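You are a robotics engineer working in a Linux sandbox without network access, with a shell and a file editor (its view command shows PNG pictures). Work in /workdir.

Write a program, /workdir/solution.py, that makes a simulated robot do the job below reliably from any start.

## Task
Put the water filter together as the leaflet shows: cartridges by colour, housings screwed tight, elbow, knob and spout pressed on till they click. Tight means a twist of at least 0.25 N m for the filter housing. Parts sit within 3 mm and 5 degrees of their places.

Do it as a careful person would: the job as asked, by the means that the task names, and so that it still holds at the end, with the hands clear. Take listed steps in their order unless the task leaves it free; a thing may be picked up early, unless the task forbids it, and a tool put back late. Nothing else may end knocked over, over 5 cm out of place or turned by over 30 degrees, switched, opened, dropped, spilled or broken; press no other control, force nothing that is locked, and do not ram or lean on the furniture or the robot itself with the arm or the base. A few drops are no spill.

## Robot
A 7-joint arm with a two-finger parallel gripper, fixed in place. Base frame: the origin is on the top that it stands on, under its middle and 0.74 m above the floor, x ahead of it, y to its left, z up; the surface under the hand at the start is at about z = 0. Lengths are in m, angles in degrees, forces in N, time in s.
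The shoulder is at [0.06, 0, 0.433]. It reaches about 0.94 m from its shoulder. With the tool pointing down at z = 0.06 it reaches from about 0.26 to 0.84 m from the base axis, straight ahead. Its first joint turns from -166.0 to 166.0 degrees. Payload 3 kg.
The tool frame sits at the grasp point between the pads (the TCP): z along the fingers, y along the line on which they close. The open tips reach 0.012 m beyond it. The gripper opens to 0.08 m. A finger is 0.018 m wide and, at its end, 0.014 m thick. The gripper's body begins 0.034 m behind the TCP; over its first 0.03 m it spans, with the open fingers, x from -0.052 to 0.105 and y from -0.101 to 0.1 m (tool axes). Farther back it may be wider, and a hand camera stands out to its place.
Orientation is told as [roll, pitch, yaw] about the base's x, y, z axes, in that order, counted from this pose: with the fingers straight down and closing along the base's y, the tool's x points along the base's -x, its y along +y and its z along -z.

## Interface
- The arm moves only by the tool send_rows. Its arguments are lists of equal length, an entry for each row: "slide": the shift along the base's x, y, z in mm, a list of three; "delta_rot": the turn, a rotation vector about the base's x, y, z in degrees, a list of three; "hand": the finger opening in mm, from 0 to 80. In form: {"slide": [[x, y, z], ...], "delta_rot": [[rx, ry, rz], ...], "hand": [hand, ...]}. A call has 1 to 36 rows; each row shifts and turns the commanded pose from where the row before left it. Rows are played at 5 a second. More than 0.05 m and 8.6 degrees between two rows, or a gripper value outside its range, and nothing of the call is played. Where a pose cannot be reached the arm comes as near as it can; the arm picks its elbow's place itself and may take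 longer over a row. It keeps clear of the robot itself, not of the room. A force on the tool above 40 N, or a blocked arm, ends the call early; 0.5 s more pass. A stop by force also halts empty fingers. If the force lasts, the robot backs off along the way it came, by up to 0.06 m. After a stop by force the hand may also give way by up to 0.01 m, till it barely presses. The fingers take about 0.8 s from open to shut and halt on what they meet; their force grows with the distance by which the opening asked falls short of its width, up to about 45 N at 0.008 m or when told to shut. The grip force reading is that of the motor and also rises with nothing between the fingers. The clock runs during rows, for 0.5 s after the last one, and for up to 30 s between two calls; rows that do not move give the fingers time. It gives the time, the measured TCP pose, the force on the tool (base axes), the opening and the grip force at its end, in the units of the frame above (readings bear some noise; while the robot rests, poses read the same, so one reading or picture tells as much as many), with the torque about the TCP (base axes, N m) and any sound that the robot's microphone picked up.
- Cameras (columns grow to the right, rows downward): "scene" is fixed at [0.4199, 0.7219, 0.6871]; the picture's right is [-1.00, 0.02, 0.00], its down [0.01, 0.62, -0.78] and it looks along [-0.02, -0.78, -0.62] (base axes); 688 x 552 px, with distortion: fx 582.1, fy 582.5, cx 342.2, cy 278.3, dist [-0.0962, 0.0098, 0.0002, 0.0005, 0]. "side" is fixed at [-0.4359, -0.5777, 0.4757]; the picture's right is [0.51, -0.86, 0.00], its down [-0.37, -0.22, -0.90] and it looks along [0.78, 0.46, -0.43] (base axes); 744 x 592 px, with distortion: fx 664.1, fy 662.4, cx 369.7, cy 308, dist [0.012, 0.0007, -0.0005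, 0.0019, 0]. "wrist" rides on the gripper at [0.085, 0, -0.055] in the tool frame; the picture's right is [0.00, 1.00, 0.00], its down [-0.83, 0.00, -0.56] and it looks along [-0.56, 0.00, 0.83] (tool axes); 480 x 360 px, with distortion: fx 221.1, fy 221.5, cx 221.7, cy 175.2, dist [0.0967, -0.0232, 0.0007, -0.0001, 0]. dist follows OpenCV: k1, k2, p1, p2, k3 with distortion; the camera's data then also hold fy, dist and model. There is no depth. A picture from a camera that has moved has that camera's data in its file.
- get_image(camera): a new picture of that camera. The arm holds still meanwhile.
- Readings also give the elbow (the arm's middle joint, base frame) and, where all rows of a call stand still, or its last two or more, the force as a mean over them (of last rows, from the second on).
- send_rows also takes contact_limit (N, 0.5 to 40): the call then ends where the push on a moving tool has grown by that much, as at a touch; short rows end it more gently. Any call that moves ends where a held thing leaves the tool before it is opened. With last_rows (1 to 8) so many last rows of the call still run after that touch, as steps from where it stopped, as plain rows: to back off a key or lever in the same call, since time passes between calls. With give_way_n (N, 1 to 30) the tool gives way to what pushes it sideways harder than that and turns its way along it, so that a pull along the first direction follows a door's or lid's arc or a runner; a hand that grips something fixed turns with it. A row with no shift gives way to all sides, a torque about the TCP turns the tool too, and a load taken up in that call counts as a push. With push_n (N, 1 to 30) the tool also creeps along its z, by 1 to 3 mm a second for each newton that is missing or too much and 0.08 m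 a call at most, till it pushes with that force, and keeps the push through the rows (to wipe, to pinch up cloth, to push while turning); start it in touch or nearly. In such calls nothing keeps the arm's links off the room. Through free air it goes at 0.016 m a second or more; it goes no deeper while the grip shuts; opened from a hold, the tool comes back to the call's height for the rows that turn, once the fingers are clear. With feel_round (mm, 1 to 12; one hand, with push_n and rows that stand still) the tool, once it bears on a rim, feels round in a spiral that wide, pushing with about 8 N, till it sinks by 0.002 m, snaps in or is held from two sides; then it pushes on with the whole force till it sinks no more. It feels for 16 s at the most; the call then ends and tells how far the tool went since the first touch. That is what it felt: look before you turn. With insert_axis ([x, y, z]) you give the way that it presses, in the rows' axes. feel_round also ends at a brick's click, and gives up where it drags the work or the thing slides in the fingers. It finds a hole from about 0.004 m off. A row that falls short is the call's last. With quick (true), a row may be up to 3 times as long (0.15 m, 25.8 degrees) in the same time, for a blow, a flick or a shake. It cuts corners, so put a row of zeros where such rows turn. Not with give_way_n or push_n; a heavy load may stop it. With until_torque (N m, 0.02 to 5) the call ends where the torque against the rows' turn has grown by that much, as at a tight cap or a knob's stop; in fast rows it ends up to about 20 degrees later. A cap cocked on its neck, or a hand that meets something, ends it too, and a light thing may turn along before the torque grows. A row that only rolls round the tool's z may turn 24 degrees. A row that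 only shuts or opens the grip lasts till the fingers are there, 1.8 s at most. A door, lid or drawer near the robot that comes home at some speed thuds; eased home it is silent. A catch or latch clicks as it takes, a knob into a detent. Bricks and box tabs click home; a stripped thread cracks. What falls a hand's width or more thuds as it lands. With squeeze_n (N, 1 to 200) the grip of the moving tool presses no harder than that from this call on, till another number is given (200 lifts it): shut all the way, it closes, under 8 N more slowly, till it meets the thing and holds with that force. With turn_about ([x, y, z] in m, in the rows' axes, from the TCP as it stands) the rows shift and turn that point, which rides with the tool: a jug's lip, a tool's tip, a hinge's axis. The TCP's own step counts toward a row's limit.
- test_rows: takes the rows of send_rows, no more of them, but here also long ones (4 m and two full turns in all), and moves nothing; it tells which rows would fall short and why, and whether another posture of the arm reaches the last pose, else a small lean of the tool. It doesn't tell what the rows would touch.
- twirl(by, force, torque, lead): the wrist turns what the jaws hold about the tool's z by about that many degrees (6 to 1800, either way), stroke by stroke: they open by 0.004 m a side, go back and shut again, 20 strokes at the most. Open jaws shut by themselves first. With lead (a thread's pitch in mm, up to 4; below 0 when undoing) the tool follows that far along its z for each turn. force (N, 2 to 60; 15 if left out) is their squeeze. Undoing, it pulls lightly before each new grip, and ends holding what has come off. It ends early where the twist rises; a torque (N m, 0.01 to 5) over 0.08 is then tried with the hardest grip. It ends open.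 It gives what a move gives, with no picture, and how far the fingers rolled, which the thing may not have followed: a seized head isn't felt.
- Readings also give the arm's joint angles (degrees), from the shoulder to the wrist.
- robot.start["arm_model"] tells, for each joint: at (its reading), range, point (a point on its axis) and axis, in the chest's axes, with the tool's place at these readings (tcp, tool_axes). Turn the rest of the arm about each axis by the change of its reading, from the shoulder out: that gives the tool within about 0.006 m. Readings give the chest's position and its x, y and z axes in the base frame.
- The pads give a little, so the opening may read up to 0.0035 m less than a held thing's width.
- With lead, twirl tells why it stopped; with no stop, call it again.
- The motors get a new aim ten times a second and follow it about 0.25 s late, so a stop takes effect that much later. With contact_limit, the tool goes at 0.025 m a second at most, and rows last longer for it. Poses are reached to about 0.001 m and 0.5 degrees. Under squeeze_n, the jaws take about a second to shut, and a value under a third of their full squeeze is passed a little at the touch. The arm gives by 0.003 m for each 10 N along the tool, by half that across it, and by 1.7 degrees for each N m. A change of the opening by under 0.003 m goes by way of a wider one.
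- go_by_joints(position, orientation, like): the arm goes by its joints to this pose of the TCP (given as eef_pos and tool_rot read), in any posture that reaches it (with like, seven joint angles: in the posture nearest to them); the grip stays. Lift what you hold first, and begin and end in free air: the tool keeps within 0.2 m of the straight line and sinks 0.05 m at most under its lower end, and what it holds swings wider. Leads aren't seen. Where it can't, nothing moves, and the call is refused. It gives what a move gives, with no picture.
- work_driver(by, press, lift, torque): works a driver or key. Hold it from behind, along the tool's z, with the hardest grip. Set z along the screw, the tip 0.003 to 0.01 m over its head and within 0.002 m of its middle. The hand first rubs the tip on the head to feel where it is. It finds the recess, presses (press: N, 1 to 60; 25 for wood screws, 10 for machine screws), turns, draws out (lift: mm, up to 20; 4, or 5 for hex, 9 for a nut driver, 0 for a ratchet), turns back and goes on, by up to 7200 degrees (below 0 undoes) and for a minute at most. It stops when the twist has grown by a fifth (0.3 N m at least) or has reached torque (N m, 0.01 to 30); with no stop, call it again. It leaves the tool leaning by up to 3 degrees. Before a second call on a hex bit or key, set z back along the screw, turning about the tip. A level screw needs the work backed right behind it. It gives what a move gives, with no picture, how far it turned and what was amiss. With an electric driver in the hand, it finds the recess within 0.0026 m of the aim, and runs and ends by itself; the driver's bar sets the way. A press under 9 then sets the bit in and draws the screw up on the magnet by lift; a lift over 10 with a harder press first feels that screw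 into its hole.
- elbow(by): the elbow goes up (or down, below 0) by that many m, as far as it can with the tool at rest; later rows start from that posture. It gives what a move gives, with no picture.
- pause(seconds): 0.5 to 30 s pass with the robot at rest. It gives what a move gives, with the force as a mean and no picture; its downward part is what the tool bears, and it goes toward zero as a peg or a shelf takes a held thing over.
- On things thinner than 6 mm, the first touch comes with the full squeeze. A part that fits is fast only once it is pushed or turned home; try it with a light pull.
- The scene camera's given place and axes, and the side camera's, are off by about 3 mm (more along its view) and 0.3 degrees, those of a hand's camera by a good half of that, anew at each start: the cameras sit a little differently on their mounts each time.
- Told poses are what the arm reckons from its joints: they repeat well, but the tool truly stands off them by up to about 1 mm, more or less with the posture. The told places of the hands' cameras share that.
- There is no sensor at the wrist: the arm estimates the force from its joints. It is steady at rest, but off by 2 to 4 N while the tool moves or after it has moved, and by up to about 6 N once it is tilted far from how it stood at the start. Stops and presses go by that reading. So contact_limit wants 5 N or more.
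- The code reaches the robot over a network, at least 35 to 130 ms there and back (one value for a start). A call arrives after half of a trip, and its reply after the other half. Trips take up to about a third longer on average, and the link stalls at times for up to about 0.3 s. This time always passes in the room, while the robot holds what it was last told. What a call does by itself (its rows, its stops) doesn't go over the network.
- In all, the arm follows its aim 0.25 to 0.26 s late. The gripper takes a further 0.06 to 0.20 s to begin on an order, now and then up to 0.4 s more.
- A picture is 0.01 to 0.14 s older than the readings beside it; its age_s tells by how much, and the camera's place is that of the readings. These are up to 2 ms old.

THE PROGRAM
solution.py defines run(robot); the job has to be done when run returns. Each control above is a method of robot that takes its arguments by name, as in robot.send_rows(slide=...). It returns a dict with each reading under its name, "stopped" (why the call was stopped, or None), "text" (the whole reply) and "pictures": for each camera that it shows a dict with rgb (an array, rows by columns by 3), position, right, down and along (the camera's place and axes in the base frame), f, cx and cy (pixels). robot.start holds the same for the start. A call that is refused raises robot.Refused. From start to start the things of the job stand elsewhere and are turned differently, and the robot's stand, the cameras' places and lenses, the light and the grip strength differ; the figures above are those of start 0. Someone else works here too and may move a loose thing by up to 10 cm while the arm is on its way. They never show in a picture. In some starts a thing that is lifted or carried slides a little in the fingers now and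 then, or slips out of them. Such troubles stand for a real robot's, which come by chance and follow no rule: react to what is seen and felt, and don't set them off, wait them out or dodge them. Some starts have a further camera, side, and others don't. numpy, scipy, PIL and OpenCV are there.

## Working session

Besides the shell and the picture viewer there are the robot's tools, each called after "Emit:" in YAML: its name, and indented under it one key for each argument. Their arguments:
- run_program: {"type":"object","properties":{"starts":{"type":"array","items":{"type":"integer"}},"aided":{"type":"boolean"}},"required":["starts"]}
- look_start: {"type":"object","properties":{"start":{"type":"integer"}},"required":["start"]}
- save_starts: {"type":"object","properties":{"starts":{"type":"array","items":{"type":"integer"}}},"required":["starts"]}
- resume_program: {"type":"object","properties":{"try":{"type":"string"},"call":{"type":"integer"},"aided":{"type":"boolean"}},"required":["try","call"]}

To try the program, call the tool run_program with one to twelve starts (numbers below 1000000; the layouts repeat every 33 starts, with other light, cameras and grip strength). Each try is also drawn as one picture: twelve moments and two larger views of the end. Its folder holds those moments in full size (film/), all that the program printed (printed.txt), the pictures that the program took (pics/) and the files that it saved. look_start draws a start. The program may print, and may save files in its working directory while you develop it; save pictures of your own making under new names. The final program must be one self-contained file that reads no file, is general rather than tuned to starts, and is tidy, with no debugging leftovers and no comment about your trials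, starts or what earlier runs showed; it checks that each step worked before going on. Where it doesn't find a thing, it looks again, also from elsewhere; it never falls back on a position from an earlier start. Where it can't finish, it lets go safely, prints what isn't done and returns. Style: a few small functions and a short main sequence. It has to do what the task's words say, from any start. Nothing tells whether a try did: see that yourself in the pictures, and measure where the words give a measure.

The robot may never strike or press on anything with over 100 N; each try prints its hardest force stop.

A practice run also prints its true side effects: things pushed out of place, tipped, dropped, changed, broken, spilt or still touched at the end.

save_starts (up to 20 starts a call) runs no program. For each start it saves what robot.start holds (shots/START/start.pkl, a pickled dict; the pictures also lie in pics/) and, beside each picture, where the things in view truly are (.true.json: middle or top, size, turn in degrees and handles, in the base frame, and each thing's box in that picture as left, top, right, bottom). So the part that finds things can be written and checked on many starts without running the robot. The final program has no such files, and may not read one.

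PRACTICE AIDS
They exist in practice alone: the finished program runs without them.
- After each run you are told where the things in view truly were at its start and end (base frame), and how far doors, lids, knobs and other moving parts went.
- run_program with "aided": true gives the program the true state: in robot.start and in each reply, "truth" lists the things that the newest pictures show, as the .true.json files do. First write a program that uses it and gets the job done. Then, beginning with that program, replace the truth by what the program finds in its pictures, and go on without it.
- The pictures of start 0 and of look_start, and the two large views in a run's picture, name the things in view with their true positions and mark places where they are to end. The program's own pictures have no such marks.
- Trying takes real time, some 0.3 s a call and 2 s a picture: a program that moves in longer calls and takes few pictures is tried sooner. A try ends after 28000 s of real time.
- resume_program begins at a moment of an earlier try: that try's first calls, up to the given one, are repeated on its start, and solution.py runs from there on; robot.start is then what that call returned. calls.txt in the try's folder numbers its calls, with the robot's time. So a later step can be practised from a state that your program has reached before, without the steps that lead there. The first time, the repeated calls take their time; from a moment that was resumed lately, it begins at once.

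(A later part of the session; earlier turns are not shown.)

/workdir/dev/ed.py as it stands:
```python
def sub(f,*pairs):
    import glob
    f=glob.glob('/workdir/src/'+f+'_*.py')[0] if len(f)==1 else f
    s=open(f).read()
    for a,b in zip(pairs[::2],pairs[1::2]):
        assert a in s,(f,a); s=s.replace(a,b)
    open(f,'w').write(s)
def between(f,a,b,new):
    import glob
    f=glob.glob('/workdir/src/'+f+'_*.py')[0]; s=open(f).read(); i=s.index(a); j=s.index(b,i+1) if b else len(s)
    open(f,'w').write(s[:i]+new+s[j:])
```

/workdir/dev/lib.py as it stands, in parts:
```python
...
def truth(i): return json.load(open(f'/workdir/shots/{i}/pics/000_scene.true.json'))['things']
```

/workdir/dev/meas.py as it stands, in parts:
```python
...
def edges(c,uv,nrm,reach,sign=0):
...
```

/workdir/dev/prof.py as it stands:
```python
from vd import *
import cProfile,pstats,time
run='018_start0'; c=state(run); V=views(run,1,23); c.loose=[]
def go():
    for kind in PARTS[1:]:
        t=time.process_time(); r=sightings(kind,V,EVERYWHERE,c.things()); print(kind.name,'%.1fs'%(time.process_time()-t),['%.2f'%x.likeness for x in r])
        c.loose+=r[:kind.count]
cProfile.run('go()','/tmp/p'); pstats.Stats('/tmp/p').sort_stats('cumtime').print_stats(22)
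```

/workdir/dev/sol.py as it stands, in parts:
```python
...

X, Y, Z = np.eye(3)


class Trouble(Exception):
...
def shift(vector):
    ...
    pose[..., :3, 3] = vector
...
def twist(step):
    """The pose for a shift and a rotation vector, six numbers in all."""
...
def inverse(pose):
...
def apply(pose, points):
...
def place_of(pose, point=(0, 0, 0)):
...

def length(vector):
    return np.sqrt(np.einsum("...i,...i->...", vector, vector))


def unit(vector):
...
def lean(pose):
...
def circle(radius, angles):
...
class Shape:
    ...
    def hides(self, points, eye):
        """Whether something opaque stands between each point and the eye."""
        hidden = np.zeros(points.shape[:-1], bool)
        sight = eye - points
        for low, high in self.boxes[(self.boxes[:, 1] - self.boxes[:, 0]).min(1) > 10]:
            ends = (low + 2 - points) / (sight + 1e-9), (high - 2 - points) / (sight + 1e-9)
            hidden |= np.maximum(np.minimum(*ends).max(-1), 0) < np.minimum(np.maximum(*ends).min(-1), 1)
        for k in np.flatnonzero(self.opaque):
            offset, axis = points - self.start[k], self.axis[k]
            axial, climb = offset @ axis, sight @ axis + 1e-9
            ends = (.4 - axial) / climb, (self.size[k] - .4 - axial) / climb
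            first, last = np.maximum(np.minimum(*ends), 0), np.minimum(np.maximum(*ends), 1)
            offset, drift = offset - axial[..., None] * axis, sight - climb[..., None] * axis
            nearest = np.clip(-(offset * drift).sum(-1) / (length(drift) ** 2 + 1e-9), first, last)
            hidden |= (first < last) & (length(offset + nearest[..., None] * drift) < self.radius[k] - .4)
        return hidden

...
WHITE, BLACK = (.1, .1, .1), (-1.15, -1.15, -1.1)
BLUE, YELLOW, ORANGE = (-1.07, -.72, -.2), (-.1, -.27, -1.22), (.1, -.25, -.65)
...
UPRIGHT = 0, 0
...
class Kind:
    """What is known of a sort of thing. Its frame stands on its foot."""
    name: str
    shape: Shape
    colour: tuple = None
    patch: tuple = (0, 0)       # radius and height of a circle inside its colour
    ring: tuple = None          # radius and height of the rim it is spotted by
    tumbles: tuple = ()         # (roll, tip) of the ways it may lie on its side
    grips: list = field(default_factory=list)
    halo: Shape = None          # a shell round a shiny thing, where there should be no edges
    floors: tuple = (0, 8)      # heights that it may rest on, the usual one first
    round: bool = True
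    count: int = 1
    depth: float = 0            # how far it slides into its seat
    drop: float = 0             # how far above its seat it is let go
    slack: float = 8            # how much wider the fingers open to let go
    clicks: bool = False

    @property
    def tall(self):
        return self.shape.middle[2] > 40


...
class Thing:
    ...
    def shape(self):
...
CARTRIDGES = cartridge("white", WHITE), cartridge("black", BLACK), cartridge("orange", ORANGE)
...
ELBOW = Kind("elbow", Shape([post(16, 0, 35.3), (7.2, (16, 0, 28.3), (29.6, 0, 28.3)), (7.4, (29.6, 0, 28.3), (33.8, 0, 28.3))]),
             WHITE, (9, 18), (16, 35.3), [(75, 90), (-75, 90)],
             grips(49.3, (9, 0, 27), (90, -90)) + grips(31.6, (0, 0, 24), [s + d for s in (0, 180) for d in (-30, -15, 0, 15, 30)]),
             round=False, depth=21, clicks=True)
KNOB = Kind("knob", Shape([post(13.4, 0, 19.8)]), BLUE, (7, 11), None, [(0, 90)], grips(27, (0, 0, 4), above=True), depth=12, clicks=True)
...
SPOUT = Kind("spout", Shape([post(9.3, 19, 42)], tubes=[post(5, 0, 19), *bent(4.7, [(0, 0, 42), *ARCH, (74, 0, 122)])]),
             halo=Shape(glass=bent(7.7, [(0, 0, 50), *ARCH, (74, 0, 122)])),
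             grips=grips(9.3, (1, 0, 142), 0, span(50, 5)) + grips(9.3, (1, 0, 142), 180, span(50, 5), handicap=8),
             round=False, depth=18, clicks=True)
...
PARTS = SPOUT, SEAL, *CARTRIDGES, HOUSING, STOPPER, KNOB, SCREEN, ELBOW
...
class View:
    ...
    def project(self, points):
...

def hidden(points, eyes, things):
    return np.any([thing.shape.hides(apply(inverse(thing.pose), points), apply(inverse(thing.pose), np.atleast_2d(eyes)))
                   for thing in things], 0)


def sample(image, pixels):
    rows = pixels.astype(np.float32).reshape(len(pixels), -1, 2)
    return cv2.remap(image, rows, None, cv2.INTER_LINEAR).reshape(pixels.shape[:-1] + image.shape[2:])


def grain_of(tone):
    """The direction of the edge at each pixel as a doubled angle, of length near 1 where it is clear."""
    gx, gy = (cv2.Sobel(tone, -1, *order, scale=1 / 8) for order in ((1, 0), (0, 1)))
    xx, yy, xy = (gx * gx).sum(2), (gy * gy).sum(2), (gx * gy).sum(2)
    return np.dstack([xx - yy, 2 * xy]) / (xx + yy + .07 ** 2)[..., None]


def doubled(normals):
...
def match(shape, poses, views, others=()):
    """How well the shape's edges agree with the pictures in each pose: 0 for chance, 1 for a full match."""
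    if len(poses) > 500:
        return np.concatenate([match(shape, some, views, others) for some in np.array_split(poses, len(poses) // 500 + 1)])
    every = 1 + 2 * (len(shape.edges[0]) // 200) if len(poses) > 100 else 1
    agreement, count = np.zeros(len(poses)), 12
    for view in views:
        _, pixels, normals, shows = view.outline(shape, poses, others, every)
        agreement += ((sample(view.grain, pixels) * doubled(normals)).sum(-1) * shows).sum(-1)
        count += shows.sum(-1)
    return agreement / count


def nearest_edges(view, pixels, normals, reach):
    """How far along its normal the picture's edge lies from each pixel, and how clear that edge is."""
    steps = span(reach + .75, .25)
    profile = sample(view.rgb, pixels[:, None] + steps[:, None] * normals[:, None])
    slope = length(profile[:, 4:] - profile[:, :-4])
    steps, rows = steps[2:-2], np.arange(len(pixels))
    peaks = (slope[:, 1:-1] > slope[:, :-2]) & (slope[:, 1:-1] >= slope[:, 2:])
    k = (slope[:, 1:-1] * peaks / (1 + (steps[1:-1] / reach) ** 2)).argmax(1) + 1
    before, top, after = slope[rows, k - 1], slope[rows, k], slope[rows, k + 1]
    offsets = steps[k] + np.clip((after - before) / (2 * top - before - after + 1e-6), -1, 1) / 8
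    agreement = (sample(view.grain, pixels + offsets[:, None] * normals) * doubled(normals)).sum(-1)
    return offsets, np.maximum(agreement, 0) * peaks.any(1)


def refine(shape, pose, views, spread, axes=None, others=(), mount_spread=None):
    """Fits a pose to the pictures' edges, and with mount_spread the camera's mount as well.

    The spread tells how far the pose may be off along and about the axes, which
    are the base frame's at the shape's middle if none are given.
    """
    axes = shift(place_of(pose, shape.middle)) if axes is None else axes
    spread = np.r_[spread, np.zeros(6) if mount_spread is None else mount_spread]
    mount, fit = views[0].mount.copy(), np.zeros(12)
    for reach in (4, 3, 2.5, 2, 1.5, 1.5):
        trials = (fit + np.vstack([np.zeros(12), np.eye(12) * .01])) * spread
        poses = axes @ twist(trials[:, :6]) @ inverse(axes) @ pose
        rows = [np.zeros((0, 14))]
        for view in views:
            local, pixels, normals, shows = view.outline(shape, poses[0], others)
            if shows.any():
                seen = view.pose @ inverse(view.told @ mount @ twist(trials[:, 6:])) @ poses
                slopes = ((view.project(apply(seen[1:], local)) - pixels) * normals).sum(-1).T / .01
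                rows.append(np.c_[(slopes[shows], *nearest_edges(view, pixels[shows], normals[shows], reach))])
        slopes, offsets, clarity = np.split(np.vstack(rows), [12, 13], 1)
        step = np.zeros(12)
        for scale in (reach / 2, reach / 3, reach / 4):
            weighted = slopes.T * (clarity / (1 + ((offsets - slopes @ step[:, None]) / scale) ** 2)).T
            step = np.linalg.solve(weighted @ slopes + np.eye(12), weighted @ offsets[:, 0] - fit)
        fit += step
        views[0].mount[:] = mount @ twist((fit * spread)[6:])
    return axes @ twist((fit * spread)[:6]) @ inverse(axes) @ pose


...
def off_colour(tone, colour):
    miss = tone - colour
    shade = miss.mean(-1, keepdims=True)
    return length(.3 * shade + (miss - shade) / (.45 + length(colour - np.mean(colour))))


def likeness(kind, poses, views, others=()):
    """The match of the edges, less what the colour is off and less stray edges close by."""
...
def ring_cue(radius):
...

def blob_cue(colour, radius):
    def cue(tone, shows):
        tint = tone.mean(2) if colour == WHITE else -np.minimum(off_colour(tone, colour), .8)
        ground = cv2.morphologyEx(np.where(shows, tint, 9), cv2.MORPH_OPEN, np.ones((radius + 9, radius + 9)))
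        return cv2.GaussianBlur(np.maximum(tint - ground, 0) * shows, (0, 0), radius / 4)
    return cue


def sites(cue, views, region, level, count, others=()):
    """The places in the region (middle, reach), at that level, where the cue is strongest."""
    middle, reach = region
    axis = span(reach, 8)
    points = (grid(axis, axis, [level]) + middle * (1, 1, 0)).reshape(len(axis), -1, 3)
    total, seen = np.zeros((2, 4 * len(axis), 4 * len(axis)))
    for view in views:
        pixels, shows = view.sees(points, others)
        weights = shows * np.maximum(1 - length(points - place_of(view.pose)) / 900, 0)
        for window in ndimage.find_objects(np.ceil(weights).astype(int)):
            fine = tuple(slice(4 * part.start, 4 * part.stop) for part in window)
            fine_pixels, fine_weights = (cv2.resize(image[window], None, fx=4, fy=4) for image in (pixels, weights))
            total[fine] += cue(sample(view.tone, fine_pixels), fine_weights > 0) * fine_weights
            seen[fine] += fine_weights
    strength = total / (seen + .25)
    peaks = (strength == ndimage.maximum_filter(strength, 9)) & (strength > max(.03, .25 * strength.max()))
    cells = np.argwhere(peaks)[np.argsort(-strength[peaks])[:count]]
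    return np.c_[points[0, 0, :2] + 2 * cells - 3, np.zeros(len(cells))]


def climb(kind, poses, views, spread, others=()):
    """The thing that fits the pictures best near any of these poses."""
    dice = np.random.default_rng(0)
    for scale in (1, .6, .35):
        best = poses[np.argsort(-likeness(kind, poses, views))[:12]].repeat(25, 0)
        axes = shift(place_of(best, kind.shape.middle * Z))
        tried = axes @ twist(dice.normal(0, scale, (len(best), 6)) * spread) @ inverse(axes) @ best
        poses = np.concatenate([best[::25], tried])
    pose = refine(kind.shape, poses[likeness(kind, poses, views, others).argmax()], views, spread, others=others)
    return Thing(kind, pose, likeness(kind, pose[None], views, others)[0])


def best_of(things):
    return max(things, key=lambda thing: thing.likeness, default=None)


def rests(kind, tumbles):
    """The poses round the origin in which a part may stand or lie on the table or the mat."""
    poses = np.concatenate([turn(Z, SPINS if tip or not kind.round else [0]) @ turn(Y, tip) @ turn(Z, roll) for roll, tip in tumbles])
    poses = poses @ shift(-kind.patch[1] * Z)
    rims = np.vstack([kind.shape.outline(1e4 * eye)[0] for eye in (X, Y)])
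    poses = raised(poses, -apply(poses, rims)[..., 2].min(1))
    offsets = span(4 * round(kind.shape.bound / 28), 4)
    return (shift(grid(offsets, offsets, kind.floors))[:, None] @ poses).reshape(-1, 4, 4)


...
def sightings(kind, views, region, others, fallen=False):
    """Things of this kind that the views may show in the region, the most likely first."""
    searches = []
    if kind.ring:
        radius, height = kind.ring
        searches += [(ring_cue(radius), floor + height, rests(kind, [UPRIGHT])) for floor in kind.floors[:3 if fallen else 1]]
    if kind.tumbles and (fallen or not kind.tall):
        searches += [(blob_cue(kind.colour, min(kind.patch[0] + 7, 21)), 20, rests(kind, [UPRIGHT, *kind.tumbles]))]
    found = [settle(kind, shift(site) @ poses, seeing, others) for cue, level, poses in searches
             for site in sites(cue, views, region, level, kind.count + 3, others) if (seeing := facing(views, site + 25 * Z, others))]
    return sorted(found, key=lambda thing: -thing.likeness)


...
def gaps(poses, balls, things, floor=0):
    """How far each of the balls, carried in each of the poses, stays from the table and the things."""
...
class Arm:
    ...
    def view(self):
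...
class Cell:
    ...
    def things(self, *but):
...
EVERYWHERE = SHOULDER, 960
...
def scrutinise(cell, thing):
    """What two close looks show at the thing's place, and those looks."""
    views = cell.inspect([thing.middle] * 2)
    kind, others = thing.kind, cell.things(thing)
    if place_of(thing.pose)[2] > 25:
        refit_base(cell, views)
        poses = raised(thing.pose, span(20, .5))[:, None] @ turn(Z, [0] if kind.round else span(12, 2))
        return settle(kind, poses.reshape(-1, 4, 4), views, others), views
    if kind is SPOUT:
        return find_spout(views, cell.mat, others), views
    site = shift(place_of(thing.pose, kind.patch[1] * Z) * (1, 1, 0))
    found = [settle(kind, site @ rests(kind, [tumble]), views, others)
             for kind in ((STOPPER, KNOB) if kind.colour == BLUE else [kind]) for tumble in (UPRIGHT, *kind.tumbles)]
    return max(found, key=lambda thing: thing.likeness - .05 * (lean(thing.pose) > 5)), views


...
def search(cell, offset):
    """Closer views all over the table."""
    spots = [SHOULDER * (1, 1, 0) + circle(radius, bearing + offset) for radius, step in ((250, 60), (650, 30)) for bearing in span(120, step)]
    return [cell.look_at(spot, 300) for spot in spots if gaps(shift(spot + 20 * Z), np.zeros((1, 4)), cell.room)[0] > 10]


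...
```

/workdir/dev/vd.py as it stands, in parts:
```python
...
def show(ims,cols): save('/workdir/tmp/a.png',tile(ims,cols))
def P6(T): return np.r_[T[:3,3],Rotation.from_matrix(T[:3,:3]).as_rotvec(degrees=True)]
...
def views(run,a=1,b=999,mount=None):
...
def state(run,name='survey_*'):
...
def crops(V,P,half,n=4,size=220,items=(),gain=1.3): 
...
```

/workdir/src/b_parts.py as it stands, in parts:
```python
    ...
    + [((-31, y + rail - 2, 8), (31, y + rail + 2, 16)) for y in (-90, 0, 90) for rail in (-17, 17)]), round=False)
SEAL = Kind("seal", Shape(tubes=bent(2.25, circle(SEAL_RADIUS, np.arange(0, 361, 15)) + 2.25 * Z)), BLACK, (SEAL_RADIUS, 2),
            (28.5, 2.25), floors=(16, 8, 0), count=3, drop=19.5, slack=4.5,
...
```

```bash
cd /workdir/dev; cat > /tmp/e.py <<'EOF'
from ed import *
sub('a','''def length(vector):
    return np.sqrt(np.einsum("...i,...i->...", vector, vector))
''','''def dot(first, second):
    return np.einsum("...i,...i->...", first, second)


def length(vector):
    return np.sqrt(dot(vector, vector))
''',
'''            nearest = np.clip(-(offset * drift).sum(-1) / (length(drift) ** 2 + 1e-9), first, last)
''','''            nearest = np.clip(-dot(offset, drift) / (dot(drift, drift) + 1e-9), first, last)
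''',
'''            ends = (low + 2 - points) / (sight + 1e-9), (high - 2 - points) / (sight + 1e-9)
            hidden |= np.maximum(np.minimum(*ends).max(-1), 0) < np.minimum(np.maximum(*ends).min(-1), 1)
''','''            ends = [np.moveaxis((corner - points) / (sight + 1e-9), -1, 0).copy() for corner in (low + 2, high - 2)]
            hidden |= np.minimum(*ends).max(0, initial=0) < np.maximum(*ends).min(0, initial=1)
''')
between('c','def hidden','def sample','''def hidden(points, eyes, things):
    """Whether any of the things stands between each point and its eye."""
    covered, eyes = np.zeros(len(points), bool), np.broadcast_to(eyes, points.shape)
    if things:
        middles, sight = np.array([thing.middle for thing in things]), unit(points - eyes)
        aside = dot(middles, middles)[:, None] - 2 * middles @ eyes.T + dot(eyes, eyes) - (middles @ sight.T - dot(eyes, sight)) ** 2
        for thing, near in zip(things, aside < np.array([[thing.shape.bound ** 2] for thing in things])):
            if near.any():
                back = inverse(thing.pose)
                covered[near] |= thing.shape.hides(apply(back, points[near]), apply(back, eyes[near]))
    return covered


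''')
sub('c','''        agreement += ((sample(view.grain, pixels) * doubled(normals)).sum(-1) * shows).sum(-1)''','''        agreement += (dot(sample(view.grain, pixels), doubled(normals)) * shows).sum(-1)''',
'agreement = (sample(view.grain, pixels + offsets[:, None] * normals) * doubled(normals)).sum(-1)','agreement = dot(sample(view.grain, pixels + offsets[:, None] * normals), doubled(normals))',
'slopes = ((view.project(apply(seen[1:], local)) - pixels) * normals).sum(-1).T / .01','slopes = dot(view.project(apply(seen[1:], local)) - pixels, normals).T / .01',
'xx, yy, xy = (gx * gx).sum(2), (gy * gy).sum(2), (gx * gy).sum(2)','xx, yy, xy = dot(gx, gx), dot(gy, gy), dot(gx, gy)',
'''    every = 1 + 2 * (len(shape.edges[0]) // 200) if len(poses) > 100 else 1''','''    every = 1 + 2 * (len(shape.edges[0]) // 120) if len(poses) > 100 else 1''')
between('d','def climb','def best_of','''def climb(kind, poses, views, spread, others=()):
    """The thing that fits the pictures best near any of these poses."""
    dice = np.random.default_rng(0)
    for scale in (1, .6, .35, 0):
        best = poses[np.argsort(-likeness(kind, poses, views))[:10]]
        axes = shift(place_of(best, kind.shape.middle * Z))
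        steps = twist(dice.normal(0, scale, (20 * len(best), 6)) * spread).reshape(20, -1, 4, 4)
        poses = np.concatenate([best, *(axes @ steps @ inverse(axes) @ best)])
    pose = refine(kind.shape, best[likeness(kind, best, views, others).argmax()], views, spread, others=others)
    return Thing(kind, pose, likeness(kind, pose[None], views, others)[0])


''')
sub('d','''    miss = tone - colour
    shade = miss.mean(-1, keepdims=True)''','''    miss = tone - colour
    shade = miss @ np.full((3, 1), 1 / 3)''')
EOF
PYTHONPATH=. python3 /tmp/e.py; OMP_NUM_THREADS=1 python3 prof.py | cut -c1-150 | grep -v '^$'
```

```text
seal 5.9s ['0.71', '0.71', '0.71', '0.53', '0.50', '0.41']
white cartridge 1.4s ['0.66', '0.50', '0.30', '-0.21']
black cartridge 1.2s ['0.88', '0.30', '-0.25']
orange cartridge 1.0s ['0.80', '0.03']
housing 2.2s ['0.63', '0.63', '0.62', '0.10', '0.00', '-0.46']
stopper 2.5s ['0.65', '0.62', '0.60', '0.53', '0.12', '0.11']
knob 1.4s ['-0.36', '-0.44', '-0.44', '-0.48']
screen 2.0s ['0.71', '0.36', '0.30', '0.12']
elbow 3.8s ['0.43', '0.09', '0.07', '0.06', '0.06', '0.01', '-0.00', '-0.11']
Wed Dec 23 18:38:23 2026    /tmp/p
         5553720 function calls (5553662 primitive calls) in 20.938 seconds
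   Ordered by: cumulative time
   List reduced from 221 to 22 due to restriction <22>
   ncalls  tottime  percall  cumtime  percall filename:lineno(function)
        1    0.000    0.000   20.938   20.938 {built-in method builtins.exec}
        1    0.000    0.000   20.938   20.938 <string>:1(<module>)
        1    0.000    0.000   20.938   20.938 /workdir/dev/prof.py:4(go)
        9    0.003    0.000   20.937    2.326 /workdir/dev/sol.py:560(sightings)
       43    0.001    0.000   13.218    0.307 /workdir/dev/sol.py:550(settle)
       66    0.028    0.000   13.217    0.200 /workdir/dev/sol.py:524(climb)
     3157    0.175    0.000   11.175    0.004 /workdir/dev/sol.py:361(outline)
      396    0.019    0.000   10.087    0.025 /workdir/dev/sol.py:468(likeness)
  452/396    0.024    0.000    9.227    0.023 /workdir/dev/sol.py:398(match)
    16395    5.540    0.000    8.823    0.001 /workdir/dev/sol.py:157(hides)
     5957    0.322    0.000    7.457    0.001 /workdir/dev/sol.py:354(sees)
       10    0.288    0.029    7.218    0.722 /workdir/dev/sol.py:504(sites)
     3177    0.296    0.000    6.073    0.002 /workdir/dev/sol.py:174(outline)
     5957    0.568    0.000    5.008    0.001 /workdir/dev/sol.py:369(hidden)
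   246555    0.322    0.000    3.586    0.000 /workdir/dev/sol.py:60(dot)
   275794    3.127    0.000    3.127    0.000 {built-in method numpy._core._multiarray_umath.c_einsum}
       66    0.087    0.001    3.068    0.046 /workdir/dev/sol.py:425(refine)
    10626    1.956    0.000    3.002    0.000 /workdir/dev/sol.py:341(project)
      138    0.087    0.001    2.463    0.018 /workdir/dev/sol.py:490(cue)
    94044    0.340    0.000    1.784    0.000 /workdir/dev/sol.py:64(length)
      138    0.013    0.000    1.773    0.013 {built-in method builtins.sum}
```

```bash
cd /workdir/dev; sed -i 's/SEAL = Kind("seal", Shape(tubes=/SEAL = Kind("seal", Shape(glass=/' ../src/b_parts.py; sed -n 88,96p ../runs/018_start9/calls.txt | cut -c1-330; grep -c REFUSED ../runs/01[5-8]*/log.txt; cat lib.py | head -40; ls ../shots | wc -l; sed -n '/>> find_parts/,+18p' ../runs/018_start14/log.txt | head -20
```

```text
88 217.9 s go_by_joints
89 220.0 s go_by_joints
90 221.7 s go_by_joints
91 221.8 s get_image
92 223.8 s go_by_joints
93 223.9 s get_image
94 226.7 s send_rows
95 231.4 s go_by_joints
96 231.5 s get_image
../runs/015_start0/log.txt:0
../runs/015_start26/log.txt:0
../runs/015_start29/log.txt:0
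../runs/016_start0/log.txt:0
../runs/016_start29/log.txt:0
../runs/017_start1/log.txt:0
../runs/017_start26/log.txt:0
../runs/018_start0/log.txt:0
../runs/018_start14/log.txt:0
../runs/018_start20/log.txt:0
../runs/018_start26/log.txt:0
../runs/018_start3/log.txt:0
../runs/018_start9/log.txt:1
import numpy as np, cv2, json, glob, pickle
from scipy.spatial.transform import Rotation as Rot
R0=np.diag([-1.,1,-1])
def rot(r): return Rot.from_euler('xyz',r,degrees=True).as_matrix()@R0
def rpy(R): return Rot.from_matrix(R@R0).as_euler('xyz',degrees=True)
def Rz(a): return Rot.from_euler('z',a,degrees=True).as_matrix()
class Cam:
    def __init__(s,d,rgb=None):
        s.p=np.array(d['position'],float); R=np.array([d['right'],d['down'],d['along']],float)
        u,_,v=np.linalg.svd(R); s.R=u@v
        s.K=np.array([[d['f'],0,d['cx']],[0,d.get('fy',d['f']),d['cy']],[0,0,1]]); s.D=np.array(d.get('dist',[0]*5),float)
        s.rgb=d['rgb'] if rgb is None else rgb
    def proj(s,P):
        q=(np.asarray(P,float)-s.p)@s.R.T
        z=np.maximum(q[...,2],1e-3); x=q[...,0]/z; y=q[...,1]/z
        k1,k2,p1,p2,k3=s.D; r2=np.minimum(x*x+y*y,3.0); g=1+r2*(k1+r2*(k2+r2*k3))
        return np.stack([s.K[0,0]*(x*g+2*p1*x*y+p2*(r2+2*x*x))+s.K[0,2], s.K[1,1]*(y*g+p1*(r2+2*y*y)+2*p2*x*y)+s.K[1,2]],-1)
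    def ray(s,uv):
        uv=np.asarray(uv,float); q=cv2.undistortPointsIter(uv.reshape(-1,1,2),s.K,s.D,None,None,(3,30,1e-9)).reshape(-1,2)
        d=np.c_[q,np.ones(len(q))]@s.R
        return (d/np.linalg.norm(d,axis=1,keepdims=True)).reshape(uv.shape[:-1]+(3,))
    def hit(s,uv,z):
        d=s.ray(uv); return s.p+d*((z-s.p[2])/d[...,2])[...,None]
    def warp(s,o,u,v,nu,nv):
        a,b=np.meshgrid(np.arange(nu),np.arange(nv))
        uv=s.proj(np.asarray(o)+a[...,None]*np.asarray(u)+b[...,None]*np.asarray(v)).astype(np.float32)
        return cv2.remap(s.rgb,uv[...,0],uv[...,1],cv2.INTER_CUBIC)
def load(png):
    return Cam(json.load(open(png[:-4]+'.json')),cv2.imread(png)[...,::-1].copy())
def save(f,rgb): cv2.imwrite(f,rgb[...,::-1])
def tri(cams,uvs):
    A=np.zeros((3,3));b=np.zeros(3)
    for c,uv in zip(cams,uvs):
        d=c.ray(uv);M=np.eye(3)-np.outer(d,d);A+=M;b+=M@c.p
    return np.linalg.solve(A,b)
def tile(ims,cols):
    h=max(i.shape[0] for i in ims); w=max(i.shape[1] for i in ims); rows=(len(ims)+cols-1)//cols
    M=np.zeros((rows*h,cols*w,3),np.uint8)
    for k,i in enumerate(ims):
        r,c=divmod(k,cols); M[r*h:r*h+i.shape[0],c*w:c*w+i.shape[1]]=i
33
 169.3 >> find_parts   60.0 0.0 433.0 960  False ->  (159s)
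 169.3       <spout 405.1 -31.3 14.1 lean 1.3 yaw -263.2 L0.55>
 169.3       <seal 378.1 92.6 16.0 lean 0.0 yaw 8.3 L0.69>
 169.3       <seal 289.2 83.4 16.0 lean 0.0 yaw 3.5 L0.67>
 169.3       <seal 199.1 75.0 16.0 lean 0.0 yaw 10.5 L0.63>
 169.3       <white cartridge 328.3 437.5 0.0 lean 0.0 yaw -6.1 L0.69>
 169.3       <black cartridge 412.4 439.0 0.0 lean 0.0 yaw 14.4 L0.86>
 169.3       <orange cartridge 124.7 461.4 -0.0 lean 0.0 yaw 13.3 L0.76>
 169.3       <housing 132.3 571.9 -1.7 lean 0.0 yaw -0.6 L0.62>
 169.3       <housing 283.4 649.5 -1.7 lean 0.0 yaw 4.4 L0.58>
 169.3       <housing 421.4 647.0 -1.7 lean 0.0 yaw 0.2 L0.53>
 169.3       <stopper 550.9 47.8 0.0 lean 0.0 yaw 7.1 L0.70>
 169.3       <stopper 280.7 -205.2 0.0 lean 0.0 yaw 1.5 L0.68>
 169.3       <stopper 270.1 5.4 8.0 lean 0.0 yaw 10.3 L0.62>
 169.3       <knob 360.3 0.8 8.0 lean 0.0 yaw -3.9 L0.63>
 169.3       <screen 474.4 -102.7 -0.0 lean 0.0 yaw 0.4 L0.60>
 202.0 #76 go_b dq 1 | p 360.2 -255.5 170.5 r 1 -13 140 F 2 -0 2 w 80.1
 203.8 #77 go_b dq 1 | p 120.5 -365.9 180.1 r 1 -8 100 F 3 1 2 w 80.1
 205.6 #78 go_b dq 7 | p -112.3 -299.0 187.7 r -0 -4 60 F 2 -0 0 w 80.1
 260.8 >> find_parts   60.0 0.0 433.0 960  True ->  (37s)
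```

```bash
cd /workdir/dev; cat > t.py <<'EOF'
from vd import *
run='018_start14'; c=state(run); V=views(run,1,70)
P=np.array([309,-108,14.])
ims=crops(V[:23],P,50,4)+crops(V,P,50,4)
c.loose=[t for t in c.loose if t.kind is not ELBOW]
for VV in (V[:23],V[:50]):
    print([(P6(t.pose).round(),round(t.likeness,2)) for t in sightings(ELBOW,VV,EVERYWHERE,c.things())])
    print(sites(blob_cue(WHITE,16),VV,EVERYWHERE,20,10,c.things()).round())
    print(sites(ring_cue(16),VV,EVERYWHERE,35,10,c.things()).round())
run='018_start9'; c=state(run); V=views(run,1,70); P=np.array([172,-290,14.]); ims+=crops(V[:23],P,50,4)
show(ims,4)
EOF
python3 t.py
```

```text
[(array([421., 623.,   2., -20.,  25., 113.]), np.float64(0.29)), (array([160.,  46.,  24., -90.,   6.,  17.]), np.float64(0.08)), (array([ 299.,  101.,   16.,  -38., -119.,  125.]), np.float64(0.03)), (array([ 294., -188.,    0.,   -0.,   -0., -132.]), np.float64(-0.06)), (array([205.,  94.,  16.,  91.,  -4., -28.]), np.float64(-0.09)), (array([319.,  38.,  16.,  80., -61., -80.]), np.float64(-0.15))]
[[293.  87.   0.]
 [205.  79.   0.]
 [299.  43.   0.]
 [153.  65.   0.]
 [237.  79.   0.]
 [245.  65.   0.]
 [333.  89.   0.]
 [373.  97.   0.]
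 [381.  51.   0.]
 [213.  33.   0.]]
[[ 359.   -3.    0.]
 [ 285. -199.    0.]
 [ 541.   47.    0.]
 [ 413.  629.    0.]
 [ 317. -107.    0.]
 [ 377.  275.    0.]
 [ 275.  631.    0.]
 [  87.  371.    0.]
 [ 393.  319.    0.]
 [ 419. -541.    0.]]
[(array([467., 759.,   0.,   0.,   0., 113.]), np.float64(0.18)), (array([416., 623.,   0.,   0.,   0.,  19.]), np.float64(0.12)), (array([ 282.,   97.,   16.,  -14.,  108., -101.]), np.float64(0.03)), (array([397.,  98.,  16.,  84., -51., -71.]), np.float64(-0.01)), (array([246.,  48.,  16., -90.,   9.,  14.]), np.float64(-0.02)), (array([334., 105.,  16.,  89.,  13., -11.]), np.float64(-0.02))]
[[ 249.   67.    0.]
 [ 335.   87.    0.]
 [ 295.   85.    0.]
 [ 381.   89.    0.]
 [ 299.   39.    0.]
 [ 209.   75.    0.]
 [ 381.   43.    0.]
 [ 313. -105.    0.]
 [ 213.   31.    0.]
 [ 159.   63.    0.]]
[[ 467.  761.    0.]
 [ 413.  629.    0.]
 [ 377.  275.    0.]
 [-329.  691.    0.]
 [  87.  371.    0.]
 [-369.  679.    0.]
 [-241.  797.    0.]
 [ 359.   -3.    0.]
 [ 125.  565.    0.]
 [ 419. -541.    0.]]
```

View /workdir/tmp/a.png

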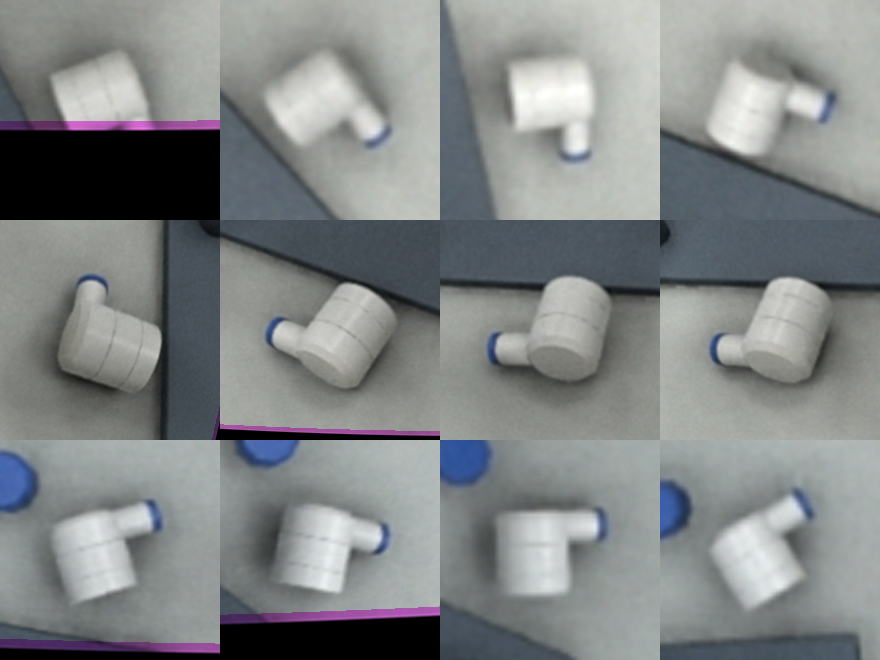

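```bash
cd /workdir/dev; cat > t.py <<'EOF'
from vd import *
for run in ['016_start29','017_start1']+['018_start%d'%s for s in (0,3,9,14,20,26)]:
    c=state(run); V=views(run,1,23)
    e=[t for v in V for t in v.truth or () if 'elbow' in t['name']][0]; P=np.array(e['centre'])*1000
    c.loose=[t for t in c.loose if t.kind is not ELBOW]
    for r in (5,7,):
        s=sites(blob_cue(BLUE,r),V[:17],EVERYWHERE,20,6,c.things()); print(run,r,length((s-P)[:,:2]).round())
EOF
python3 t.py
```

```text
016_start29 5 [261. 272. 278. 194. 453. 374.]
016_start29 7 [263. 194. 453. 469. 376.  36.]
017_start1 5 [302. 300. 299.  98. 304.  97.]
017_start1 7 [300. 302. 298.  96. 101. 299.]
018_start0 5 [470. 297. 283. 366. 359. 457.]
018_start0 7 [470. 283. 365. 457. 297. 208.]
018_start3 5 [311. 297. 303. 199. 314. 183.]
018_start3 7 [297. 311. 303. 199. 185. 135.]
018_start9 5 [ 64. 198. 192.  91. 108. 162.]
018_start9 7 [ 62. 197.  92. 162. 108. 112.]
018_start14 5 [276. 293. 286.  97. 109. 113.]
018_start14 7 [292. 277. 287.  96. 109. 114.]
018_start20 5 [104. 438. 293. 424. 281. 285.]
018_start20 7 [106. 437. 293. 282. 425.  70.]
018_start26 5 [381. 364. 374. 288. 374. 271.]
018_start26 7 [380. 374. 364. 286. 273. 101.]
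```

```bash
cd /workdir/dev; cat > t.py <<'EOF'
from vd import *
import sol
ims=[]
mf=ndimage.maximum_filter
def spy(s,n): 
    global S; S=s; return mf(s,n)
ndimage.maximum_filter=spy
def cue2(tone,shows):
    tint=tone[...,2]-tone[...,0]
    ground = cv2.morphologyEx(np.where(shows, tint, 9), cv2.MORPH_OPEN, np.ones((7, 7)))
    return cv2.GaussianBlur(np.maximum(tint - ground, 0) * shows, (0, 0), 1.5)
for run in ['017_start1']+['018_start%d'%s for s in (3,14)]:
    c=state(run); V=views(run,1,23)
    e=[t for v in V for t in v.truth or () if 'elbow' in t['name']][0]; P=np.array(e['centre'])*1000
    c.loose=[t for t in c.loose if t.kind is not ELBOW]
    for cue in (blob_cue(BLUE,5),cue2):
        s=sites(cue,V[:17],EVERYWHERE,20,6,c.things()); print(run,length((s-P)[:,:2]).round(),S.max())
        im=cv2.cvtColor(np.clip(S/S.max()*400,0,255).astype(np.uint8),cv2.COLOR_GRAY2RGB)
        i,j=((P[:2]-(60,0)+963)/2).astype(int); cv2.circle(im,(j,i),25,(255,0,0)); ims.append(im[400:850,200:800])
show(ims,2)
EOF
python3 t.py
```

```text
017_start1 [302. 300. 299.  98. 304.  97.] 0.4408743278573795
017_start1 [1004. 1001.  101.  302.  103.   22.] 0.24784671617467624
018_start3 [311. 297. 303. 199. 314. 183.] 0.4204288353565045
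018_start3 [331. 310. 350.  16. 311. 185.] 0.18239401868818558
018_start14 [276. 293. 286.  97. 109. 113.] 0.41631354403414045
018_start14 [341. 323. 352. 282. 132. 107.] 0.20891504183844764
```

View /workdir/tmp/a.png

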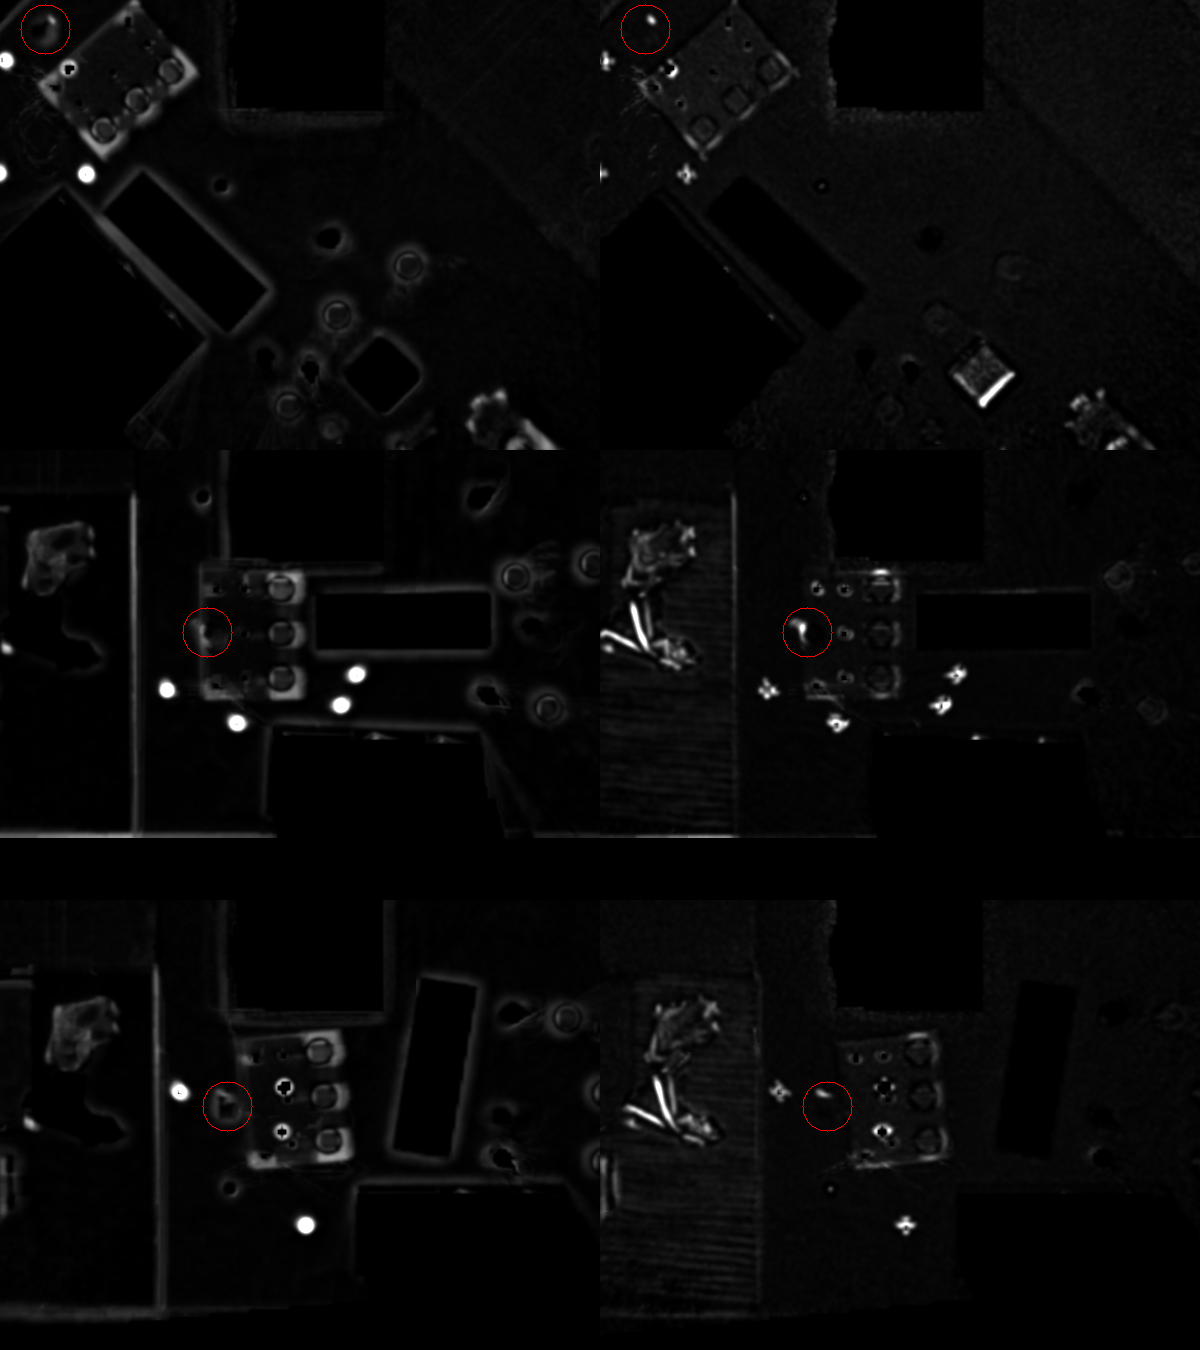

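```bash
cd /workdir/dev; cat > /tmp/e.py <<'EOF'
from ed import *
between('d','def blob_cue','def sites','''def blob_cue(colour, radius):
    hue = np.subtract(colour, np.mean(colour) * (colour not in (WHITE, BLACK)))

    def cue(tone, shows):
        tint = tone @ unit(hue)
        ground = cv2.morphologyEx(np.where(shows, tint, 9), cv2.MORPH_OPEN, np.ones((radius + 7, radius + 7)))
        return cv2.GaussianBlur(np.maximum(tint - ground, 0) * shows, (0, 0), 1 + radius / 6)
    return cue


''')
sub('d','''    peaks = (strength == ndimage.maximum_filter(strength, 9)) & (strength > max(.03, .25 * strength.max()))
    cells = np.argwhere(peaks)[np.argsort(-strength[peaks])[:count]]
    return np.c_[points[0, 0, :2] + 2 * cells - 3, np.zeros(len(cells))]
''','''    peaks = (strength == ndimage.maximum_filter(strength, 13)) & (strength > .03)
    places = np.c_[points[0, 0, :2] + 2 * np.argwhere(peaks) - 3, np.zeros(peaks.sum())]
    strength = strength[peaks] * (gaps(shift(places + 20 * Z), POINT, others)[:, 0] > 5)
    return places[[k for k in np.argsort(-strength)[:count] if strength[k] > .25 * strength.max()]]
''',
'''        searches += [(blob_cue(kind.colour, min(kind.patch[0] + 7, 21)), 20, rests(kind, [UPRIGHT, *kind.tumbles]))]
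''','''        colour, radius, spot = kind.blot or (kind.colour, min(kind.patch[0] + 7, 21), kind.patch[1] * Z)
        searches += [(blob_cue(colour, radius), 20, rests(kind, [UPRIGHT, *kind.tumbles], spot))]
''',
'''def rests(kind, tumbles):
    """The poses round the origin in which a part may stand or lie on the table or the mat."""''','''def rests(kind, tumbles, spot):
    """The poses in which a part may stand or lie on the table or the mat, with that spot of it near the origin."""''',
'poses = poses @ shift(-kind.patch[1] * Z)','poses = poses @ shift(-np.array(spot))',
'rests(kind, [UPRIGHT])) for floor','rests(kind, [UPRIGHT], Z)) for floor',
'kind.count + 3, others) if','kind.count + 5, others) if')
sub('h','rests(kind, [tumble]), views','rests(kind, [tumble], kind.patch[1] * Z), views','gaps(shift(spot + 20 * Z), np.zeros((1, 4)), cell.room)','gaps(shift(spot + 20 * Z), POINT, cell.room)')
sub('a','X, Y, Z = np.eye(3)\n','X, Y, Z = np.eye(3)\nPOINT = np.zeros((1, 4))    # a ball (x, y, z, radius) of no size\n')
sub('b','    halo: Shape','    blot: tuple = None          # colour, radius and place of a spot that stands out more than its body\n    halo: Shape',
'             round=False, depth=21','             blot=(BLUE, 1, (32, 0, 28)), round=False, depth=21')
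EOF
PYTHONPATH=. python3 /tmp/e.py; cat > t.py <<'EOF'
from vd import *
import time
names={'seal':'housing seal','housing':'filter housing','white cartridge':'white','black cartridge':'black','orange cartridge':'orange'}
for run in sys.argv[1:]:
    c=state(run); V=views(run,1,23); old=c.loose; c.loose=[t for t in old if t.kind is SPOUT]; t0=time.process_time(); out=[]
    T=[t for v in V for t in v.truth or ()]
    for kind in PARTS[1:]:
        P=np.array([np.array(t['centre'])*1000 for t in T if names.get(kind.name,kind.name) in t['name']]+[t.middle for t in old if t.kind is kind])
        r=[t for t in sightings(kind,V,EVERYWHERE,c.things()) if t.likeness>.25]; good=[length((P-t.middle)[:,:2]).min()<15 for t in r]
        out.append(kind.name[:3]+' '+' '.join('%d%s'%(t.likeness*100,'' if g else '!') for t,g in zip(r,good))); c.loose+=[t for t,g in zip(r,good) if g]
    print(run,' | '.join(out),'%.0fs'%(time.process_time()-t0),flush=True)
EOF
cp t.py v1.py; python3 v1.py 016_start29 017_start1 018_start{0,3} & sleep 1; python3 v1.py 018_start{9,14,20,26}; wait; python3 -c "
from lib import *
t=truth(14); print(type(t)); 
for x in (t.values() if isinstance(t,dict) else t): print(str(x)[:200])" | cut -c1-220 | awk 'NR<4||NR>15'; tail -12 lib.py
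```

```text
016_start29 sea 67 67 62 53! 43! 39! 35! 25! | whi 66 40! | bla 82 30! | ora 80 | hou 58 53 52 | sto 68 64 64 47! | kno 75 | scr 66 34! 31! | elb 66 27! 16s
018_start9 sea 67 64 64 54 49! 49! 43! | whi 63 44! 27! | bla 83 27! | ora 77 | hou 64 62 61 38! | sto 62 57 54 50! | kno 78 | scr 65 33! 29! 26! | elb 32! 32! 25! 17s
017_start1 sea 68 66 64 54 44! 43! 42! 39! | whi 63 53! | bla 85 | ora 74 | hou 60 59 55 47! | sto 63 62 61 48! | kno 68 37! | scr 57 27! 25! | elb 34 34 15s
018_start14 sea 69 67 63 42! 39! 39! 32! 31! | whi 69 42! 25! | bla 85 25! | ora 75 | hou 61 57 53 33! | sto 60 56 54 42! | kno 69 | scr 60 | elb 27! 26! 25! 15s
018_start0 sea 71 71 70 53! 50! 47! 40! | whi 65 49! 30! | bla 88 30! | ora 80 | hou 62 62 61 25! | sto 65 62 60 53! | kno 73 | scr 70 28! | elb 50! 42 16s
018_start20 sea 69 68 66 58! 57! 53! 50! 43! | whi 57 52! 28! | bla 87 28! | ora 78 | hou 66 63 59 37! | sto 65 64 58 37! | kno 68 | scr 55 36! | elb 45 29! 25! 17s
018_start3 sea 67 66 62 54 48! 46! 45! 34! | whi 58 56! 30! | bla 88 30! | ora 80 | hou 62 60 60 38! | sto 65 62 62 53! | kno 79 | scr 44 | elb 48 27! 25! 16s
018_start26 sea 70 70 67 39! 34! 33! 26! | whi 65 41! 29! | bla 84 29! | ora 78 | hou 52 52 47 | sto 64 64 62 46! | kno 73 | scr 62 37! 30! | elb 40 40 33! 17s
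<class 'list'>
{'name': 'filter base', 'centre': [0.234, 0.306, 0.032], 'size': [0.35, 0.116, 0.064], 'yaw': 171.0, 'tilt': 0, 'foot_top_z': [0.0, 0.064], 'box': [293, 288, 459, 413]}
{'name': 'housing seal', 'centre': [0.2, 0.074, 0.018], 'size': [0.057, 0.057, 0.004], 'yaw': -84.0, 'tilt': 0, 'foot_top_z': [0.016, 0.021], 'box': [429, 279, 454, 298]}
{'name': 'inlet elbow', 'centre': [0.309, -0.108, 0.014], 'size': [0.032, 0.05, 0.036], 'yaw': 179.0, 'tilt': 90, 'foot_top_z': [-0.008, 0.036], 'box': [426, 221, 450, 239]}
{'name': 'swan neck spout', 'centre': [0.403, 0.004, 0.102], 'size': [0.019, 0.088, 0.174], 'yaw': -174.0, 'tilt': 3, 'foot_top_z': [0.013, 0.191], 'box': [373, 179, 393, 228]}
def tri(cams,uvs):
    A=np.zeros((3,3));b=np.zeros(3)
    for c,uv in zip(cams,uvs):
        d=c.ray(uv);M=np.eye(3)-np.outer(d,d);A+=M;b+=M@c.p
    return np.linalg.solve(A,b)
def tile(ims,cols):
    h=max(i.shape[0] for i in ims); w=max(i.shape[1] for i in ims); rows=(len(ims)+cols-1)//cols
    M=np.zeros((rows*h,cols*w,3),np.uint8)
    for k,i in enumerate(ims):
        r,c=divmod(k,cols); M[r*h:r*h+i.shape[0],c*w:c*w+i.shape[1]]=i
    return M
def truth(i): return json.load(open(f'/workdir/shots/{i}/pics/000_scene.true.json'))['things']
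```

```bash
cd /workdir/dev; cat > t.py <<'EOF'
from vd import *
ims=[]
for run in ['018_start9','018_start14','018_start0','017_start1']:
    c=state(run); V=views(run,1,23)
    e=[t for v in V for t in v.truth or () if 'elbow' in t['name']][0]; P=np.array(e['centre'])*1000
    c.loose=[t for t in c.loose if t.kind is not ELBOW]
    s=sites(blob_cue(BLUE,1),V,EVERYWHERE,20,8,c.things()); print(run,P,length((s-P)[:,:2]).round())
    r=sightings(ELBOW,V,EVERYWHERE,c.things()); print([(round(t.likeness,2),int(length(t.middle-P)),int(lean(t.pose))) for t in r])
    for t in r[:1]: ims+=crops(V,t.middle,50,2,items=[(t.shape,t.pose)])
for run in ['018_start3','018_start20']:
    c=state(run); V=views(run,1,23); c.loose=[]
    r=sightings(CARTRIDGES[0],V,EVERYWHERE,c.things())
    for t in r[1:2]: ims+=crops(V,t.middle,80,2,items=[(t.shape,t.pose)])
show(ims,4)
EOF
python3 t.py
```

```text
018_start9 [ 172. -290.   14.] [ 935. 1000.  978.  311.  999.  980. 1001.   27.]
[(np.float64(0.32), 24, 0), (np.float64(0.32), 981, 90), (np.float64(0.26), 937, 90), (np.float64(0.22), 963, 90), (np.float64(0.15), 962, 0), (np.float64(0.09), 1005, 90), (np.float64(0.06), 521, 0), (np.float64(0.01), 267, 0), (np.float64(-0.0), 999, 90), (np.float64(-0.04), 486, 0), (np.float64(-0.21), 448, 0), (np.float64(-0.37), 324, 90)]
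018_start14 [ 309. -108.   14.] [274. 341. 909. 348. 325. 963. 941. 236.]
[(np.float64(0.28), 1051, 0), (np.float64(0.27), 23, 0), (np.float64(0.26), 928, 90), (np.float64(0.25), 947, 90), (np.float64(0.15), 889, 0), (np.float64(0.12), 275, 0), (np.float64(0.1), 366, 90), (np.float64(0.09), 663, 0), (np.float64(0.09), 363, 90), (np.float64(-0.04), 459, 0), (np.float64(-0.07), 336, 0), (np.float64(-0.11), 458, 0)]
018_start0 [-106. -216.   18.] [1005. 1003. 1026. 1014.  242.  395.  361.  343.]
[(np.float64(0.5), 1021, 102), (np.float64(0.43), 9, 0), (np.float64(0.18), 999, 90), (np.float64(0.17), 1033, 90), (np.float64(0.16), 1023, 90), (np.float64(0.11), 628, 0), (np.float64(0.07), 999, 0), (np.float64(-0.03), 229, 0), (np.float64(-0.05), 574, 0), (np.float64(-0.11), 529, 0), (np.float64(-0.28), 421, 90), (np.float64(-0.28), 316, 0)]
017_start1 [ -44. -472.   18.] [1023. 1021. 1021.   22.  223.  173. 1153. 1165.]
[(np.float64(0.35), 8, 0), (np.float64(0.35), 8, 0), (np.float64(0.2), 983, 0), (np.float64(0.19), 1030, 90), (np.float64(0.13), 1037, 90), (np.float64(0.12), 1037, 90), (np.float64(-0.02), 240, 0), (np.float64(-0.05), 206, 90), (np.float64(-0.05), 167, 90), (np.float64(-0.07), 238, 0), (np.float64(-0.09), 387, 0), (np.float64(-0.1), 82, 0)]
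```

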